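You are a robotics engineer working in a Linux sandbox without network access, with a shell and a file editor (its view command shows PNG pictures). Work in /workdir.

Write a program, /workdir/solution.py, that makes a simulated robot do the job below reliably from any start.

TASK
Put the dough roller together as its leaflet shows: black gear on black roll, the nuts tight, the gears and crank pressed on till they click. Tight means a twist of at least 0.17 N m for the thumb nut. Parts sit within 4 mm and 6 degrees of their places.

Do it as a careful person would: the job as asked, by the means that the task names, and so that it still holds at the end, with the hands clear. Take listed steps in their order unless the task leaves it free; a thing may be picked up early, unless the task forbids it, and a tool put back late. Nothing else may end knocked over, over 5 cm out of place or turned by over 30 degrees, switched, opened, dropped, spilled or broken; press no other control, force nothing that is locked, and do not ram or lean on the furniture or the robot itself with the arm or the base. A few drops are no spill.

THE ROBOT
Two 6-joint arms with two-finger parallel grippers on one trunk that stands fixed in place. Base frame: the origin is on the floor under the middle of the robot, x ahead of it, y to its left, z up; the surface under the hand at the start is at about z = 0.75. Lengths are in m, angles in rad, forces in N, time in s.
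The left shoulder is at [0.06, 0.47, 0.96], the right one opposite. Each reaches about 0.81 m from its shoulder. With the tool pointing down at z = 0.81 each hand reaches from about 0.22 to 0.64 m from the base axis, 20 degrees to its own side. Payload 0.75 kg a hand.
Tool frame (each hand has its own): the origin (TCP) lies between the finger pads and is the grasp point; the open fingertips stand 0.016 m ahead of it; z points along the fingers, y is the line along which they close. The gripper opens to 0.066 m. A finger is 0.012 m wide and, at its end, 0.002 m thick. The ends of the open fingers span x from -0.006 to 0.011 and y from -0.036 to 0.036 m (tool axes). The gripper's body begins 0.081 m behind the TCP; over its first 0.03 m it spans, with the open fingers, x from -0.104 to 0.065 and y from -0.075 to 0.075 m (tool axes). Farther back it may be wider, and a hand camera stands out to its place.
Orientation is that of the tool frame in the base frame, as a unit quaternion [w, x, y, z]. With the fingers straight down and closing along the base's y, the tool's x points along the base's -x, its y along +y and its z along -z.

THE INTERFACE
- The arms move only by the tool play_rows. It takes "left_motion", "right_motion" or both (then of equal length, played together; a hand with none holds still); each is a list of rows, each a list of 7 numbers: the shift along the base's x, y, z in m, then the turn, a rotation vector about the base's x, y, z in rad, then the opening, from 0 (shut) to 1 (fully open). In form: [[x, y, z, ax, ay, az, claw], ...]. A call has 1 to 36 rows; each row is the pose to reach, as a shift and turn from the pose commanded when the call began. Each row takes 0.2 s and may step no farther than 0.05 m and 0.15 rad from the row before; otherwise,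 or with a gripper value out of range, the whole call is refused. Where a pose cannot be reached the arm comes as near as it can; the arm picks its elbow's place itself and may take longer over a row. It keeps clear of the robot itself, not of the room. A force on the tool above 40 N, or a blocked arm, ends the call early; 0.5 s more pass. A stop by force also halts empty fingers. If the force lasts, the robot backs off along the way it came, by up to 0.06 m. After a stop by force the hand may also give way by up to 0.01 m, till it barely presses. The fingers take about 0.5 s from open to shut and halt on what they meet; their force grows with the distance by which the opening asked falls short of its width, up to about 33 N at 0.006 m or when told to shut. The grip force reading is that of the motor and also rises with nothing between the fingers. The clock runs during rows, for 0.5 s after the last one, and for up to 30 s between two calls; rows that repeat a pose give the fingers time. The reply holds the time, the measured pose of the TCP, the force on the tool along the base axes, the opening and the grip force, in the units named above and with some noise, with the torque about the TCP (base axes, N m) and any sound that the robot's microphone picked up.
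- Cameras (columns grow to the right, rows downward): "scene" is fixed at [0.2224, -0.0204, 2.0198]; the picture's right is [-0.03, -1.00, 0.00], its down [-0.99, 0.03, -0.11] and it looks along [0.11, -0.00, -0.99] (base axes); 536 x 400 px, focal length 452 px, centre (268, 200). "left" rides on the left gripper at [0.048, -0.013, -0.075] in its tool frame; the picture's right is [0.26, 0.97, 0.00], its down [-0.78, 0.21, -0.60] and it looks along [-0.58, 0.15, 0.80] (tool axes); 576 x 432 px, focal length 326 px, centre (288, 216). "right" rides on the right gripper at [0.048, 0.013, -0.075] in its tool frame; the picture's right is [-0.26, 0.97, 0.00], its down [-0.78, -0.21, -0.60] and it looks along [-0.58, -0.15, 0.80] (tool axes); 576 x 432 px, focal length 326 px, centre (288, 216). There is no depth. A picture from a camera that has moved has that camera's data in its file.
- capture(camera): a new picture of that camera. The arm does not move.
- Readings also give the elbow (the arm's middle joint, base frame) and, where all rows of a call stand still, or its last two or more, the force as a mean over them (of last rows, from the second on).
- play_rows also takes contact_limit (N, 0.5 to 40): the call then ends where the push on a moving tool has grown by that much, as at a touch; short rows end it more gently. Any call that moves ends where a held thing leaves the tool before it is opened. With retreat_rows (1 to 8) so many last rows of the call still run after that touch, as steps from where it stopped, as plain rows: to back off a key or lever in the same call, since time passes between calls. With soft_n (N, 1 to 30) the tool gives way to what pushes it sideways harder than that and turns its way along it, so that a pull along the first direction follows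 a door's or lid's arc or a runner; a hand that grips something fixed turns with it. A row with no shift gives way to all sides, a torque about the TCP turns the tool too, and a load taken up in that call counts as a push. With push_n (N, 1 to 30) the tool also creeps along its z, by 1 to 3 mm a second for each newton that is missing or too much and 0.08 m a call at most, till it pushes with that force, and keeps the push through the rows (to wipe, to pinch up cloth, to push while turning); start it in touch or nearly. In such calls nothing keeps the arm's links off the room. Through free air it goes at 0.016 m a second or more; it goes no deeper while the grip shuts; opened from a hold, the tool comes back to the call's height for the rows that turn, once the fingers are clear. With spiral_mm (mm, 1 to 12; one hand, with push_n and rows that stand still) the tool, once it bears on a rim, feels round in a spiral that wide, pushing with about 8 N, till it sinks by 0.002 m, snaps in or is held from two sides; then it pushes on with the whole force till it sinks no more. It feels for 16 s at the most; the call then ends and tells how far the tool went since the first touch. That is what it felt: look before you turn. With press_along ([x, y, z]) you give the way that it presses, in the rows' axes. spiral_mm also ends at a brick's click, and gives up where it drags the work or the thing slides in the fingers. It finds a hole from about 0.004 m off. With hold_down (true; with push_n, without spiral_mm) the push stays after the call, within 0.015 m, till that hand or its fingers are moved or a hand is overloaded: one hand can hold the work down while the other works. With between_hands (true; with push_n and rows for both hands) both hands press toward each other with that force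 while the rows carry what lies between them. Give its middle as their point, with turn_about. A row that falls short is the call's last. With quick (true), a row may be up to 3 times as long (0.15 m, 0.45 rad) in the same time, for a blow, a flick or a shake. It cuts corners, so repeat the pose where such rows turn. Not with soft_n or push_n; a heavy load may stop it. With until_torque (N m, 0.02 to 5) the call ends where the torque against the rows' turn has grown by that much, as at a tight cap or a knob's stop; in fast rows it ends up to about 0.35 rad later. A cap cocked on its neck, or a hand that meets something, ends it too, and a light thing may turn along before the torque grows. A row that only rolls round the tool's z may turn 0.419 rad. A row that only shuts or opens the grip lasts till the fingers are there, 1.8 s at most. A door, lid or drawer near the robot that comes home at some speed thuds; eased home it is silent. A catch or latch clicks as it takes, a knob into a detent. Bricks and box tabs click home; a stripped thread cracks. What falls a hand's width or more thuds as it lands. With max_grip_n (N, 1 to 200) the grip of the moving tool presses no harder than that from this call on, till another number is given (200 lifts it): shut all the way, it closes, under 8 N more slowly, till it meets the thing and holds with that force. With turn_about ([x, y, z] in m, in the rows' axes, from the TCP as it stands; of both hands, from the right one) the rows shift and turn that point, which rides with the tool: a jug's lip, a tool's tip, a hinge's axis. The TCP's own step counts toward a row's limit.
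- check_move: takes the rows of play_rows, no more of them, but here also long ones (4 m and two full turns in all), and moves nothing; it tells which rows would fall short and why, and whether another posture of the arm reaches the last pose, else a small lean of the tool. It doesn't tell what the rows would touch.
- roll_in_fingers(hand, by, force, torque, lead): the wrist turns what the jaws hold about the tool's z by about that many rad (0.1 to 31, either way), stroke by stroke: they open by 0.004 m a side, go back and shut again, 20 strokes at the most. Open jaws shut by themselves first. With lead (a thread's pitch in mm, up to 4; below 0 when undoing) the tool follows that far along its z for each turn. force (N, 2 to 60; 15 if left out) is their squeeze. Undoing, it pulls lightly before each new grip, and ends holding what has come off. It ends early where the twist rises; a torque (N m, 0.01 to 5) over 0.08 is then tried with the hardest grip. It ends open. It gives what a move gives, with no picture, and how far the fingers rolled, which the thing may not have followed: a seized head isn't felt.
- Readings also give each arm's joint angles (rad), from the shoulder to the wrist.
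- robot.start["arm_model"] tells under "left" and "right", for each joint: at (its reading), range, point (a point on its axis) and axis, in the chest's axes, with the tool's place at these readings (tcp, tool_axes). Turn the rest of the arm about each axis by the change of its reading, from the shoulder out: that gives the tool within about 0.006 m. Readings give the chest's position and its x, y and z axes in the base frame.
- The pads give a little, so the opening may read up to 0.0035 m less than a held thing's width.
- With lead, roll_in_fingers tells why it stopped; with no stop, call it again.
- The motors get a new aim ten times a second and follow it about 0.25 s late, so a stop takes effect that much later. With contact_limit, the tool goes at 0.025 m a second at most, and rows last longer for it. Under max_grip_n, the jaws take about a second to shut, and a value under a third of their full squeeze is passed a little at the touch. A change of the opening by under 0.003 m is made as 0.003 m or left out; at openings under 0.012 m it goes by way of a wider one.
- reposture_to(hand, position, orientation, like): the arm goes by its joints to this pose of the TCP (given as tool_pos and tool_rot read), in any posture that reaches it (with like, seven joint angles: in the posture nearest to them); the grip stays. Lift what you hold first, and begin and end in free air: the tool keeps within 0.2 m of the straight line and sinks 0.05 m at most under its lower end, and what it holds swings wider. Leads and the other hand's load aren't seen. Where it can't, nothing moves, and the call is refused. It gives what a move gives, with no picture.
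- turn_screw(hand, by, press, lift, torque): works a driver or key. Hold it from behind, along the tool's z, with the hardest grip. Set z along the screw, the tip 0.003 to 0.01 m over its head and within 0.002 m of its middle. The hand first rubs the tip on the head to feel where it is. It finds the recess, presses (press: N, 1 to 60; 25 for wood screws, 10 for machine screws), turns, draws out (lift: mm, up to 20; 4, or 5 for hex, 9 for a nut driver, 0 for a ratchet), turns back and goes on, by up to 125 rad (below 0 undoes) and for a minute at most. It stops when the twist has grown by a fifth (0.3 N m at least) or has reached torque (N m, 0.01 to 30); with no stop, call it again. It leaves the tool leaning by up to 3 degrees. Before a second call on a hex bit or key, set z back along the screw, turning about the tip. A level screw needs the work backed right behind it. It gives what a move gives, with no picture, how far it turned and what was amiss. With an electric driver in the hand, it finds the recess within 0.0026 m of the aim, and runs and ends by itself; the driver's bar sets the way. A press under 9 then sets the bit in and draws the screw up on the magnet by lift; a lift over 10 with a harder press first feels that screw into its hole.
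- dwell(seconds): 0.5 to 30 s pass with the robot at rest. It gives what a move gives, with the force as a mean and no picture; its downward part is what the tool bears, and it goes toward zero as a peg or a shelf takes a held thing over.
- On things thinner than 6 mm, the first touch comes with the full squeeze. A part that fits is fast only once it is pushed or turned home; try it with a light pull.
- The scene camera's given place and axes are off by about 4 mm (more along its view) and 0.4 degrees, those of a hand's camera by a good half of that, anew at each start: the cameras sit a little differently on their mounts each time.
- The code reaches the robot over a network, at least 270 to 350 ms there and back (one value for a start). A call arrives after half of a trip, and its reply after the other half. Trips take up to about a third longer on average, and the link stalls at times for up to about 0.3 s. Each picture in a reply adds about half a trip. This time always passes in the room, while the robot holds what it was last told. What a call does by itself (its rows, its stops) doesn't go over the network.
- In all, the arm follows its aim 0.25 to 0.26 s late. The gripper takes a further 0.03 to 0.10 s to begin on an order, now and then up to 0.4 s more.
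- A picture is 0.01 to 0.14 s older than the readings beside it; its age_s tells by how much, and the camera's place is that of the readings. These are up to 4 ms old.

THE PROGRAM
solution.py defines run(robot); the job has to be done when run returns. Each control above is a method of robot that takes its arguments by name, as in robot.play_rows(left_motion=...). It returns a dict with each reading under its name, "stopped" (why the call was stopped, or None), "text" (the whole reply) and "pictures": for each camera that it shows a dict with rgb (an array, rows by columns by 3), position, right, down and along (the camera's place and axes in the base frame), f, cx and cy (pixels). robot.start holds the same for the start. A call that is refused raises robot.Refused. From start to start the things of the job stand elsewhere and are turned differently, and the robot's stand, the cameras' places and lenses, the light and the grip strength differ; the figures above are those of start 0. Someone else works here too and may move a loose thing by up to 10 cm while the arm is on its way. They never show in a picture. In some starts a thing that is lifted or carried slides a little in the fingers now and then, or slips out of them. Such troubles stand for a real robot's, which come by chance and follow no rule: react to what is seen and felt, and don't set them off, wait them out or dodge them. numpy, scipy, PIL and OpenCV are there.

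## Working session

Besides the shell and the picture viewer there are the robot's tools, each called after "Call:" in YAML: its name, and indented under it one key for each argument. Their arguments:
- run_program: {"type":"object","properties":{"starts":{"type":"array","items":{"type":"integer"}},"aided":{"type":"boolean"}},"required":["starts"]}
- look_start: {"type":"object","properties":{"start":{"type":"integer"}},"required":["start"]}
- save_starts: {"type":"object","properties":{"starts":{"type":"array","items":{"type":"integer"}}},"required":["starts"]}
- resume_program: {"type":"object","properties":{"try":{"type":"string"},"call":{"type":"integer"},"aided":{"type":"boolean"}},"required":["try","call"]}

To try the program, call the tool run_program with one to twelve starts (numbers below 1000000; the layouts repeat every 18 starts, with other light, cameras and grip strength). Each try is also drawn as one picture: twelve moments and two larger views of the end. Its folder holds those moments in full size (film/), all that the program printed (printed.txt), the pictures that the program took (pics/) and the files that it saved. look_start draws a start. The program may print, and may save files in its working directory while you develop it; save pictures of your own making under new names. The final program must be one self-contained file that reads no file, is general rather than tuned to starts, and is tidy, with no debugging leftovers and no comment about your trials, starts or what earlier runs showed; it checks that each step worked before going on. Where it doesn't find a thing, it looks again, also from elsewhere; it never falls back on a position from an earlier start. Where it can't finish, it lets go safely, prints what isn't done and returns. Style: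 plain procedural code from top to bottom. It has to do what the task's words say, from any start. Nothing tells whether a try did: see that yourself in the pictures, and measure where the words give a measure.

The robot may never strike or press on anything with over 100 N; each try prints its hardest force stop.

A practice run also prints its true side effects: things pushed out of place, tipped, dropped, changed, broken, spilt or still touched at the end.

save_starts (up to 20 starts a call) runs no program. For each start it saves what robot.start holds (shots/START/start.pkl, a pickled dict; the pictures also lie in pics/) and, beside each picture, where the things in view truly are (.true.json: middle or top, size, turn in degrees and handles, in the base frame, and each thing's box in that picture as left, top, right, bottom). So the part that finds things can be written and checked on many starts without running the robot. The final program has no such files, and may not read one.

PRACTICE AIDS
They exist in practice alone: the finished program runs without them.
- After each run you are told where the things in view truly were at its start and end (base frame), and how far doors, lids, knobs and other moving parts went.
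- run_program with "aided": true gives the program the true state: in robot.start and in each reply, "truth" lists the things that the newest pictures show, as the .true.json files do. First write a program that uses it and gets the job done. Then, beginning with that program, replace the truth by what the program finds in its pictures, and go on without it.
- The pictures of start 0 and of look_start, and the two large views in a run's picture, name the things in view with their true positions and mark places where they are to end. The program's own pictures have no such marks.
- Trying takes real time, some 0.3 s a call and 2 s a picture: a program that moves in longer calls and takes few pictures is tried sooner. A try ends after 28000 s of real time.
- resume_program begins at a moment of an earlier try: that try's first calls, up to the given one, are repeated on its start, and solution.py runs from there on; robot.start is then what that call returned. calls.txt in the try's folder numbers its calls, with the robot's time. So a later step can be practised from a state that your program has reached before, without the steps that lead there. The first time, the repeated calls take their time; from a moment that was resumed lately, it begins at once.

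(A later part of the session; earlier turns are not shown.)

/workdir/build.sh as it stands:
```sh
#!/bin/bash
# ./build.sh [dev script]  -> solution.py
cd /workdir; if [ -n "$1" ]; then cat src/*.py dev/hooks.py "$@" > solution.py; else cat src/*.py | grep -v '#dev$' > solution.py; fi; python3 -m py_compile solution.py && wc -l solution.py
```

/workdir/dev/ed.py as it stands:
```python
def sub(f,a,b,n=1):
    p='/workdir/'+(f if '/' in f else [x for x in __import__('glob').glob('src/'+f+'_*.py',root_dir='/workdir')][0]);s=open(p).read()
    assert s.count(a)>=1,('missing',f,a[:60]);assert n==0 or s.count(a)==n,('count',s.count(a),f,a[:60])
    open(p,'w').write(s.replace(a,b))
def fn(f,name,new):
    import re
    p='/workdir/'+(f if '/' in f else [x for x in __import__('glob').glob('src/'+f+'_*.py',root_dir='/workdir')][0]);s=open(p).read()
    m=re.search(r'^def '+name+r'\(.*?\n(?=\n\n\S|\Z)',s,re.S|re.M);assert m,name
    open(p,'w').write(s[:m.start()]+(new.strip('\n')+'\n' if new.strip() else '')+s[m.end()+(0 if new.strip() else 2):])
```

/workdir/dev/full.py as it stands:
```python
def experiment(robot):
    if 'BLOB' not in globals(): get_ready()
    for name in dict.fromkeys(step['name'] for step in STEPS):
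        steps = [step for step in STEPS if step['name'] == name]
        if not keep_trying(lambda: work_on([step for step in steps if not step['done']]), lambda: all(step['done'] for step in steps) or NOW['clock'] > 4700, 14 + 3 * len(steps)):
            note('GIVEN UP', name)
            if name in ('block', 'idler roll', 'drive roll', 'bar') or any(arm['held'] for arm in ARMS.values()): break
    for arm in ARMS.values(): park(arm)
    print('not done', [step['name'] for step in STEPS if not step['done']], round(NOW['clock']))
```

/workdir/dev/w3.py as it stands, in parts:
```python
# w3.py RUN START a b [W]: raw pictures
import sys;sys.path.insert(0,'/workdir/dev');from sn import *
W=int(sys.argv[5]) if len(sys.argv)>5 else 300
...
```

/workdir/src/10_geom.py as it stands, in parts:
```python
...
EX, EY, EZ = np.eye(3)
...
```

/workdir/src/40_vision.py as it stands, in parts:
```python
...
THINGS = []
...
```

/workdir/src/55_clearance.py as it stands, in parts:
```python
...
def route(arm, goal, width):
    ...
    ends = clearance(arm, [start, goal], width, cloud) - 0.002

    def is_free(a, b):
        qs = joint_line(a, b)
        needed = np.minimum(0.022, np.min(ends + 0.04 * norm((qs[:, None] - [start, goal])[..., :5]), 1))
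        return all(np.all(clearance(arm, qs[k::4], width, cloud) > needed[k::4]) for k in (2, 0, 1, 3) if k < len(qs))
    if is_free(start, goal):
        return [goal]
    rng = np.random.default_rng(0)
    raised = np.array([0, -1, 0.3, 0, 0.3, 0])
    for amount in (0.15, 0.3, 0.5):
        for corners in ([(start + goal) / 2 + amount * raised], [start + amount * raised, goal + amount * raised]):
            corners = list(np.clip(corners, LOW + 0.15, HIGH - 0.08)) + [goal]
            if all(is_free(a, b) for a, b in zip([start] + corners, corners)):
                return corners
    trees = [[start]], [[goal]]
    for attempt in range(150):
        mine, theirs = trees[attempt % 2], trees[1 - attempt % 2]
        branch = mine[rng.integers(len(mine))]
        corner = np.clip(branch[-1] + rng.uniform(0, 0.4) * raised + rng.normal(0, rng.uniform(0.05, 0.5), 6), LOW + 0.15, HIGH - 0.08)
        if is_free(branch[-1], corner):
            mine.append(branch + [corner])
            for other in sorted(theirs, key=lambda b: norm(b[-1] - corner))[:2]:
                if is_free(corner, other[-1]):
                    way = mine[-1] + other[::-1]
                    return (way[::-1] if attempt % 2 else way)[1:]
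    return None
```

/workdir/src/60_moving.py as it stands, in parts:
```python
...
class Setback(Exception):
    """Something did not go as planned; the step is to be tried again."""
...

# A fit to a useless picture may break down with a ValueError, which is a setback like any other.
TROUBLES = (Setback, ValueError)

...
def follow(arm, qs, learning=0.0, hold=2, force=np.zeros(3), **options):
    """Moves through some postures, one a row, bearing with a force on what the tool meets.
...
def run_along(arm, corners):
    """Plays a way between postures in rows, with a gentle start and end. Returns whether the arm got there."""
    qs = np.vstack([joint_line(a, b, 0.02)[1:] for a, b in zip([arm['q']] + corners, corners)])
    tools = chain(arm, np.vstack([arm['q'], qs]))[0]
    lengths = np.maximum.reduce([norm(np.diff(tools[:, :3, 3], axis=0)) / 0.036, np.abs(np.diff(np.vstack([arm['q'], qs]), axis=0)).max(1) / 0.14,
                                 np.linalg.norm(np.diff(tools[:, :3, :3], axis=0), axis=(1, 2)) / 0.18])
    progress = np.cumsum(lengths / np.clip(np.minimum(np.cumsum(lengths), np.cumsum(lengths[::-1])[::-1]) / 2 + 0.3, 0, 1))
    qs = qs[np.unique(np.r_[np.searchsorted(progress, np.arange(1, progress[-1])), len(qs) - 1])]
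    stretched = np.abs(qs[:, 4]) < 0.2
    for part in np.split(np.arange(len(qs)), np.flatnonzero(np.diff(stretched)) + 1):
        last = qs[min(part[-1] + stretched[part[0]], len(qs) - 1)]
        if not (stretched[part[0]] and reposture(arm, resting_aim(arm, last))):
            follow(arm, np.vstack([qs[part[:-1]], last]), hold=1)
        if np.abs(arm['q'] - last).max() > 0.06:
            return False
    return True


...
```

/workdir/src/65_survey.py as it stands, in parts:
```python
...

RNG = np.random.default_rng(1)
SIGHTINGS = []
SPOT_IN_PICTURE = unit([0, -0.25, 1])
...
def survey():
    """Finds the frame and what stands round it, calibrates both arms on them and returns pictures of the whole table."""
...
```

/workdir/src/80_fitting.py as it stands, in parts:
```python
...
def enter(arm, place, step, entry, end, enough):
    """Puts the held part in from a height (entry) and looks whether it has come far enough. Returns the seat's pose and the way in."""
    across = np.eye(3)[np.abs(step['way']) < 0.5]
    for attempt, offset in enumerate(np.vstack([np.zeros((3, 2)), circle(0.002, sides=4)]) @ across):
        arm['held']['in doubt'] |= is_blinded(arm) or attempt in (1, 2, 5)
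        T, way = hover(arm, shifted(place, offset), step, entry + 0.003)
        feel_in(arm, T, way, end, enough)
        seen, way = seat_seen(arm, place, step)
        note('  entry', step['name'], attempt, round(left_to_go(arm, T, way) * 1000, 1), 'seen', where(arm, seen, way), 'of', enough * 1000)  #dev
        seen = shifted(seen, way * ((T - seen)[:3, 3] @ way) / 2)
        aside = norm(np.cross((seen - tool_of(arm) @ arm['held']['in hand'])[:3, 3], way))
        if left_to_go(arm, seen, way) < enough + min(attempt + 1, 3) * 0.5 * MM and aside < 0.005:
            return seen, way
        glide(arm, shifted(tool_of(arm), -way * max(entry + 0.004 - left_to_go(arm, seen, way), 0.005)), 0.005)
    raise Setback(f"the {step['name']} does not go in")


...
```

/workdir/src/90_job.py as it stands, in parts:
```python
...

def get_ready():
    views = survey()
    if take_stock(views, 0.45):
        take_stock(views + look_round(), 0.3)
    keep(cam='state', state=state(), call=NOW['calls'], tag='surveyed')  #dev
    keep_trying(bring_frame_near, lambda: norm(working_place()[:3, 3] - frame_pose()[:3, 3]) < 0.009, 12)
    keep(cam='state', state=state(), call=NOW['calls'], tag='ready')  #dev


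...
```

```bash
cd /workdir && grep -l "would meet" runs/0*_start*/trace.txt; for f in $(grep -l "would meet" runs/02*_start*/trace.txt); do echo $f; grep -B2 -A3 "would meet" $f | cut -c1-250; done
```

```text
runs/014_start7/trace.txt
runs/020_start23/trace.txt
runs/020_start5/trace.txt
runs/021_start10/trace.txt
runs/021_start9/trace.txt
runs/025_start32/trace.txt
runs/026_start36/trace.txt
runs/033_start72/trace.txt
runs/034_start72/trace.txt
runs/035_start72/trace.txt
runs/020_start23/trace.txt
[212 543s cpu45 p57]   frame 0.62 0.62 [221] [-0.41 -0.9   1.5  -0.31  0.09 -0.13]
[214 548s cpu45 p57]   line_up 1 0.4
[215 572s cpu45 p57] play_rows None left hand out of reach, approached as far as the arm can: row 2 (row 2: the arm would meet the robot's body; short by 0.0 m and 0.0 rad) | the left tool went since the first touch: [-0.0072, -0.0092, -0.0382]
[216 572s cpu45 p58]   held 0.35 0.7 [175] 11 [ 0.14  0.5   0.92  0.01 -0.77 -0.19] [-1.22  0.3  -2.6   1.95 -4.12 -1.15] 56.7
[216 572s cpu45 p58] TRIAL guard m 0 depth 38.5 t 24 slid [ 0.5  0.3 -0.7  2.  -3.3 -0.4] (-1.9 0.8 z3.0 y-0.2) (8.9 -7.4 z-38.4 y-3.5) F [-0.2, 1.8, 2.0] T [0.05, 0.07, -0.08] w 0.0567 g 26.4 left hand out of reach, approached as far as the arm can:
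[219 577s cpu45 p59]   held 0.73 0.72 [176] 1 [-0.01  0.03  0.03  0.03  0.06 -0.07] [-0.01  0.02 -0.01  0.09  0.09 -0.08] 56.7
[219 577s cpu45 p59]   frame 0.47 0.48 [159] [-0.73  1.91  1.22  0.54 -0.08  0.25]
[225 588s cpu45 p59]   line_up 5 0.54
runs/020_start5/trace.txt
[255 624s cpu43 p65]   frame 0.59 0.58 [174] [-1.62 -0.74  0.87 -0.28  0.27 -0.3 ]
[258 630s cpu43 p65]   line_up 3 0.52
[259 644s cpu43 p65] play_rows None left hand out of reach, approached as far as the arm can: row 2 (row 2: the arm would meet the robot's body; short by 0.0 m and 0.0 rad) | the left tool went since the first touch: [-0.0022, 0.0071, -0.0224]
[260 644s cpu43 p66]   held 0.54 0.86 [84] 11 [ 2.13 -0.09  1.51 -0.11  0.27  0.19] [ 0.84  0.07 -0.26  0.36  4.66  1.09] 55.9
[260 644s cpu43 p66] TRIAL guard m 0 depth 21.4 t 14 slid [ 0.   0.  -0.   0.3  4.8  1.1] (1.3 -1.4 z3.5 y0.2) (-5.0 -3.4 z-21.5 y0.7) F [-1.9, 7.7, 2.3] T [-0.05, 0.03, -0.06] w 0.0559 g 30.4 left hand out of reach, approached as far as the arm can:
[264 655s cpu44 p67]   held 0.71 0.85 [85] 11 [-0.21 -0.03  0.52  0.03  0.2   0.3 ] [ 0.4   0.21 -0.85  3.38  0.6   0.56] 55.2
[266 661s cpu44 p67]   down 0.003 [2.35 1.87 9.7 ]
[274 679s cpu45 p69] inspect cover 0.71 at [ 490. -606.  805.] up [-0.01 -0.    1.  ] err [-1.  3. -1.] tilt 0
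runs/021_start10/trace.txt
[189 474s cpu34 p48]   frame 0.53 0.54 [97] [ 1.74 -1.59  0.47 -0.12 -0.16 -0.06]
[189 474s cpu34 p48]   entry tray 1 74.5 seen (-2.7 0.8 74.6) of 3.0
[191 480s cpu35 p48] play_rows None right hand out of reach, approached as far as the arm can: row 9 (row 9: the arm would meet the robot's body; short by 0.009 m and 0.052 rad)
[192 484s cpu35 p48] REFUSED reposture_to it found no way there; nothing moved [-0.18288491846333343, -1.1646079468891768, 0.0, 2.027404964244123, 0.6170880483059321, 1.8863324483594373, 0.06404910063663162] [ 2.81 -0.71  2.2  -0.49  2.15  2.7 ]
[196 496s cpu35 p50]   held 0.72 0.43 [64] 1 [-0.14 -0.46  0.13  0.05 -0.09 -0.18] [-0.29 -0.6   2.95  1.96 -7.13 -2.03] 2.2
[196 496s cpu35 p50]   frame 0.62 0.63 [500   0] [-0.25  0.33  0.01 -0.02 -0.01  0.03]
runs/021_start9/trace.txt
[2560 6385s cpu507 p606]   frame 0.19 0.19 [24] [ 2.12  0.87  1.21  0.13 -0.13 -0.1 ]
[2569 6403s cpu507 p606]   line_up 7 3.68
[2573 6410s cpu507 p606] play_rows None left hand out of reach, approached as far as the arm can: row 3 (row 3: the arm would meet the robot's body; short by 0.004 m and 0.017 rad)
[2580 6432s cpu507 p606]   feel 3 (-0.4 -2.0 18.3) (-1.3 0.7 10.0) (7.2 -3.8 8.6) (5.2 -3.3 8.5) R(7.3 -5.1 8.0) (4.0 -0.4 8.2) R(7.4 -3.1 7.8) (3.6 0.3 8.7) R(6.8 -2.4 8.2) (2.7 -1.5 8.4)
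[2581 6432s cpu507 p607]   held 0.12 0.29 [65] 11 [-0.53  0.09 -0.08  0.02 -0.04  0.01] [  1.51  -0.1  -10.1   -0.29  19.11   0.16] 56.3
[2581 6432s cpu507 p607]   frame 0.27 0.33 [151] [ 9.64 26.79 -7.36 -0.63  0.48 -5.8 ]
runs/025_start32/trace.txt
[1044 2132s cpu108 p199]   press 16 left -7.0 F [-1.7, -21.2, 3.6] T [-0.2, 0.09, -0.14] w 0.0184 g 28.9 [ 0.37  0.05 -0.71 -0.21  0.13 -0.16]
[1047 2138s cpu108 p199] STEP white gear done
[1052 2150s cpu109 p200] play_rows None right hand out of reach, approached as far as the arm can: row 14 (row 14: the arm would meet the robot's body; short by 0.012 m and 0.035 rad)
[1057 2157s cpu109 p201] inspect cover 0.74 at [ 387. -687.  807.] up [-0.01 -0.01  1.  ] err [-11.  -5.   1.] tilt 0
[1057 2157s cpu110 p201] PLAN cover 1.0 right [  1.   0. 106.] [ 0.09 -0.24 -0.97] [ 0.01  0.26 -0.97] [98.6  0. ]
[1061 2171s cpu110 p202]   sight 0.77 108 [-0.09  0.81 -0.3 ]
runs/026_start36/trace.txt
[1823 4008s cpu242 p353]   frame 0.57 0.58 [54] [-1.97 -1.56 -0.05 -0.08  0.07 -0.23]
[1826 4014s cpu242 p353]   line_up 3 0.45
[1838 4041s cpu242 p353] play_rows None left hand out of reach, approached as far as the arm can: row 2 (row 2: the arm would meet the robot's body; short by 0.004 m and 0.0 rad)
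[1841 4048s cpu242 p353] play_rows None left hand out of reach, approached as far as the arm can: row 3 (row 3: the arm would meet the robot's body; short by 0.004 m and 0.0 rad)
[1841 4048s cpu242 p353]   feel (-0.1 -0.0 26.5) (1.1 0.5 25.5) R(0.8 0.6 24.2) (1.1 0.9 24.7) R(-0.5 1.0 22.6) (0.1 1.5 20.7) (-0.2 1.5 17.3) (0.1 1.4 12.9) (-0.3 1.4 9.3) (-0.4 1.4 6.5) (0.2 1.5 3.4) (0.1 1.5 3.3) R(-0.6 1.5 1.5) (-0.6 1.4 1.5)
[1842 4048s cpu242 p354]   held 0.82 0.64 [75] 1 [-0.13  0.08  0.47 -0.03 -0.14 -0.02] [-4.73 -0.26 -0.22  1.6   3.79 -1.7 ] 56.5
[1842 4048s cpu242 p354]   frame 0.73 0.67 [93] [-1.28 -1.39  0.22  0.03 -0.05 -0.36]
```

```bash
cd /workdir && cp -r src bak/src_c17a && python3 - <<'E'
import sys
sys.path.insert(0,'/workdir/dev')
from ed import *
sub('80', "and aside < 0.005:", "and aside < 0.0045 + 0.05 * entry:")
sub('60', """            follow(arm, np.vstack([qs[part[:-1]], last]), hold=1)
""", """            if 'would meet' in follow(arm, np.vstack([qs[part[:-1]], last]), hold=1)['text']:
                raise Setback('the way leads too near the robot itself')
""")
sub('55', "    rng = np.random.default_rng(0)\n", "")
sub('55', "branch = mine[rng.integers(len(mine))]", "branch = mine[RNG.integers(len(mine))]")
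sub('55', "rng.uniform(0, 0.4) * raised + rng.normal(0, rng.uniform(0.05, 0.5), 6)", "RNG.uniform(0, 0.4) * raised + RNG.normal(0, RNG.uniform(0.05, 0.5), 6)")
sub('65', "RNG = np.random.default_rng(1)\n", "")
sub('60', """# A fit to a useless picture may break down with a ValueError, which is a setback like any other.
TROUBLES = (Setback, ValueError)""", """# A fit to a useless picture or a search that finds nothing may break down, which is a setback like any other.
TROUBLES = (Setback, ValueError, IndexError)""")
E
sed -n 1,30p src/10_geom.py; cat src/70_grasps.py
```

```text
import numpy as np
import cv2
from scipy import ndimage
from scipy.spatial import cKDTree
from scipy.spatial.transform import Rotation

MM = 0.001
EX, EY, EZ = np.eye(3)


# ---------------------------------------------------------------- poses (4 x 4 matrices)

def turn(vector):
    return cv2.Rodrigues(np.array(vector, float))[0]


def turn_vector(R):
    return Rotation.from_matrix(R).as_rotvec()


def pose(p=(0, 0, 0), R=np.eye(3)):
    T = np.eye(4)
    T[:3, :3], T[:3, 3] = R, p
    return T


def inv(T):
    return pose(-T[:3, :3].T @ T[:3, 3], T[:3, :3].T)




# ---------------------------------------------------------------- how the parts are held and where they go

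def pinch(point, axis, width, bites=(7,), cost=0.0, slack=6, pad=2.5, towards=None, spins=range(0, 360, 15), firm=True):
    """Two facing spots on a part, in mm. bites: how far the fingertips may reach past them; slack: the room beside each open finger;
    spins: by how many degrees about the axis the fingers may point away from the direction towards; firm: fit for mounting."""
    axis = unit(axis)
    z = np.cross(EX if abs(axis[0]) < 0.9 else EY, axis) if towards is None else towards
    return dict(point=np.array(point) * MM, axis=axis, width=width * MM, bites=np.array(bites) * MM, cost=cost, pad=pad * MM, firm=firm,
                opening=np.clip(width + 2 * slack, 13, 66) * MM, turns=np.c_[np.cross(axis, z), axis, z] @ turns(1, np.radians(spins)))


def across_x(degrees):
    return np.array([0, np.cos(np.radians(degrees)), np.sin(np.radians(degrees))])


ROLL_PINCHES = [pinch((x, 0, 0), EY, 30, (7, 4), abs(x) / 12, 4) for x in (3, -12, 18)]
GEAR_PINCHES = [pinch((20.3, 0, 0), EY, 20.7, (5, 3), 0, 4), pinch((6, 0, 0), EY, 34, (6,), 1.5, 4), pinch((12.1, 0, 0), EX, 24.2, (7,), 2)]
PINCHES = {
    'frame': [pinch((x, y, 82), EY, 24.8, (8,)) for x in (-70.1, 70.1) for y in (-42.6, 42.6)] + [pinch((x, 0, 58), EX, 15.8, (8,), 0.3) for x in (-70.1, 70.1)],
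    'tray': [pinch((x, 60.5, 12), across_x(-5), 4.2, (7, 4), abs(x) / 30, 5) for x in (0, -12, 12, -28, 28)]
            + [pinch((45.5, y, 12), across_x(-5)[[1, 0, 2]], 4.2, (7, 4), abs(y) / 30, 5) for y in (0, -30, 30)],
    'block': [pinch((0, 0, 18), EX, 23, (9, 5)), pinch((0, 22, 9), EX, 23, (6,), 1.2), pinch((0, 0, 13), EZ, 26, (7,), 0.5), pinch((0, 25, 13), EZ, 26, (7,), 1.2)]
             + [pinch((x, 0, 22), EY, 59.2, (4, 2), 1.2) for x in (0, 2)],
    'drive roll': ROLL_PINCHES,
    'idler roll': ROLL_PINCHES,
    'bar': [pinch((0, 0, 15), EX, 12, (4.8, 2.5)), pinch((0, 0, 16), EY, 40, (5, 3), 0.5), pinch((3, 0, 18), EY, 40, (5, 3), 0.7), pinch((0, 0, 10), EZ, 20, (5,), 0.8), pinch((0, 32, 4), EX, 16, (3,), 1.5)],
    'nut': [pinch((0, 0, 11), EY, 24, (7, 4), 0, 5, 0), pinch((0, 0, 8.5), EZ, 17, (6,), 0.8)],
    'white gear': GEAR_PINCHES,
    'black gear': GEAR_PINCHES,
    'cover': [pinch((1, 0, 108), EY, 11.4, (8, 4), 0.6), pinch((1, 0, 108), EX, 20, (8, 4))]
             + [pinch((-7, y, z), EY, 2.5, (6,), 1.5) for y in (-37.75, 37.75) for z in (4, 50)] + [pinch((0, y, 60), EX, 31.4, (8,), 1.5) for y in (-36, 36)]
             + [pinch((14, y, 55), EY, width, (6,), 1.2, 3) for y, width in ((-31.15, 15.7), (15.4, 47.2))],
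    'crank': [pinch((15.5, 0, 0), across_x(a), 19.8, (6, 4), 0, 5) for a in range(0, 180, 15)]
             + [pinch((x, 0, -52), across_x(a), 19.2, (6,), 1.5, 5) for a in range(0, 180, 45) for x in (22, 42)] + [pinch((7.25, 0, -26), EX, 4.5, (4,), 1.5)],
    'guard': [pinch((x, 12, 54), EY, 27.9, (9,), abs(x) / 40) for x in (0, -30, 30)] + [pinch((x, 0, 36), EY, 3.8, (8,), 1) for x in (-42, 42)]
             + [pinch((x, 15, 54), EZ, 4, (5, 2), 0.5 + abs(x) / 60, 4) for x in (0, -44, 44)]
             + [pinch((x, y, z), across_x(a), width, (0, -1.2), cost + abs(x) / 30 + abs(spin) / 6, 4, 2.5, across_x(a - 90), [spin], spin == 0)
                for x in (0, -20, 20) for spin in (-15, 0, 15) for y, z, a, width, cost in ((7.35, 27.65, 78, 58, 1.5), (11.5, 27.4, 70, 60.8, 1))]
             + [pinch((x, 11.5, 27.4), across_x(70), 60.8, (bite,), 3.5 + abs(x) / 30, 4, 2.5, across_x(-20), (spin, -spin), False)
                for x in (0, -20, 20, -35, 35) for spin, bite in ((28, -2.5), (39, -3.5), (50, -5))]
             + [pinch((x, 18.3, 54), EZ, 4, (0,), 3, 4, 3.2, EY, (38, -38), False) for x in (49.3, -49.3)],
    'chute': [pinch((x, y, 54.2 + 0.522 * (y + 25.2)), EX, 2.5, (4.5, 2.5), abs(y) / 40) for x in (-51.45, 51.45) for y in (-15, 3, 21)]
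             + [pinch((x, 0, 12), EY, 3.6, (7,), 1 + abs(x) / 60) for x in (0, -45, 45)]
             + [pinch((0, y, 44.2 + 0.522 * (y + 25.2)), across_x(117.6), 2.7, (7,), 0.5) for y in (-17, 23)]}


def twins_of(shape):
    """The turns that leave a shape looking the same."""
    if shape['round_about'] is not None:
        return poses(np.zeros(3), turns(int(shape['round_about'].argmax()), np.radians(np.arange(0, 360, 15))))
    return poses(np.zeros(3), turns(2, np.radians([0, 180] if shape['twofold'] else [0])))


def grasps_of(shape):
    """All grasps in which the gripper fits round a shape; 'tools' holds the tool's pose in the shape's axes for each twin."""
    if 'grasps' not in shape:
        shape['grasps'], points, known = [], np.vstack([shape['edge'], shape['skin'][::2]]), set()
        for spot in PINCHES[shape['name']]:
            for R in np.vstack([spot['turns'], spot['turns'] * (-1, -1, 1)]):
                for rank, bite in enumerate(spot['bites']):
                    tools = twins_of(shape) @ pose(spot['point'] - R @ (spot['pad'], 0, TIP - bite), R)
                    keys = {tuple(np.round(tool.ravel() * 2000 + 0.123)) for tool in tools}
                    if not keys & known:
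                        known |= keys
                        held = apply(inv(tools[0]), points)
                        if hand_gap(held, spot['width']).min() > -0.0007 and hand_gap(np.vstack([held, held[::3] + 0.015 * EZ]), spot['opening']).min() > 0.0012:
                            shape['grasps'].append(dict(spot, tools=tools, cost=spot['cost'] + 0.3 * rank))
    return shape['grasps']


def seat(name, place, entry, way=-EZ):
    """A part's place in the frame's axes, the way it goes in and how far before its place it first meets something (mm)."""
    return dict(name=name, T=pose(np.array(place) * MM), entry=entry * MM, way=way, thing=None, done=False, checks=0)


STEPS = ([seat('tray', (0, 0, 11.5), 77)] + [seat('block', (x, 0, 66), 26) for x in (-70.1, 70.1)]
         + [seat('idler roll', (0, 15.5, 84), 20), seat('drive roll', (0, -15.5, 84), 20)] + [seat('bar', (x, 0, 92), 22) for x in (-70.1, 70.1)]
         + [seat('nut', (x, y, 100), 14) for x, y in ((70.1, 44.1), (-70.1, -44.1), (-70.1, 44.1), (70.1, -44.1))]
         + [seat('black gear', (87, 15.5, 84), 22.5, -EX), seat('white gear', (87, -15.5, 84), 50.5, -EX), seat('cover', (98.6, 0, 11.5), 106),
            seat('crank', (117, -15.5, 84), 20.5, -EX), seat('guard', (0, -46.1, 60.5), 27.5), seat('chute', (0, 46.1, 60.5), 27.5)])
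PRESSED = ('black gear', 'white gear', 'crank')
FASTENED = PRESSED + ('nut',)


def frame_pose():
    return things_named('frame')[0]['T']
```

```bash
cd /workdir && python3 - <<'E'
import sys
sys.path.insert(0,'/workdir/dev')
from ed import *
sub('10', "EX, EY, EZ = np.eye(3)\n", "EX, EY, EZ = np.eye(3)\nRNG = np.random.default_rng(1)\n")
sub('90', """def get_ready():
    views = survey()
""", """def first_views():
    \"\"\"The pictures of the survey, which is made anew if the frame or a board is not found.\"\"\"
    for _ in range(3):
        try:
            return survey()
        except TROUBLES:
            THINGS.clear()
    raise Setback('the frame and the boards are not to be seen')


def get_ready():
    views = first_views()
""")
E
grep -n "RNG" dev/*.py | head; python3 dev/lint.py | tail; ./build.sh dev/full.py; time python3 dev/smoke.py | tail
```

```text
dev/x1.py:10:            T = pose((RNG.uniform(0.35, 0.46), -arm['side'] * RNG.uniform(0.07, 0.2), 0.96), turn(EZ * RNG.uniform(-1.5, 1.5)) @ np.diag([-1., 1, -1]))
dev/y8.py:11:O=[o for o in (stroke(arm,thing,points,feet,turns(2,RNG.uniform(0,2*np.pi))[0]*RNG.uniform(0.02,0.085)) for _ in range(3000)) if o]
unused local points in is_open
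unused local thing in turn_left
unused local A in between_poses
unused local B in between_poses
unused local stops in drag
unused local before in forget_frame
unused local name in truths
unused local way in where
unused local o in rows_to
unused ['FORCE_SECOND', 'SNAPS', 'TRUTH', 'across_x', 'run', 'truths']
3021 solution.py
  down 0.003 [-0.07  0.03 -0.01]
  down 0.006 [-0.07  0.03 -0.01]
[0.37 0.34 0.77]
  held 0.04 0.08 [154] 11 [ 0.08 -0.05  0.23 -0.04 -0.04  0.01] [ 1.71 -0.67  3.4   7.1  -2.32 -0.17] 58.7
  down 0.003 [-0.06  0.02 -0.08]
  down 0.006 [-0.06  0.02 -0.08]
[[-0.5  -0.36 -0.79  0.65]
 [ 0.87 -0.21 -0.45  0.18]
 [ 0.   -0.91  0.42  0.75]
 [ 0.    0.    0.    1.  ]]
real	0m47.625s
user	0m49.096s
sys	0m0.309s
```

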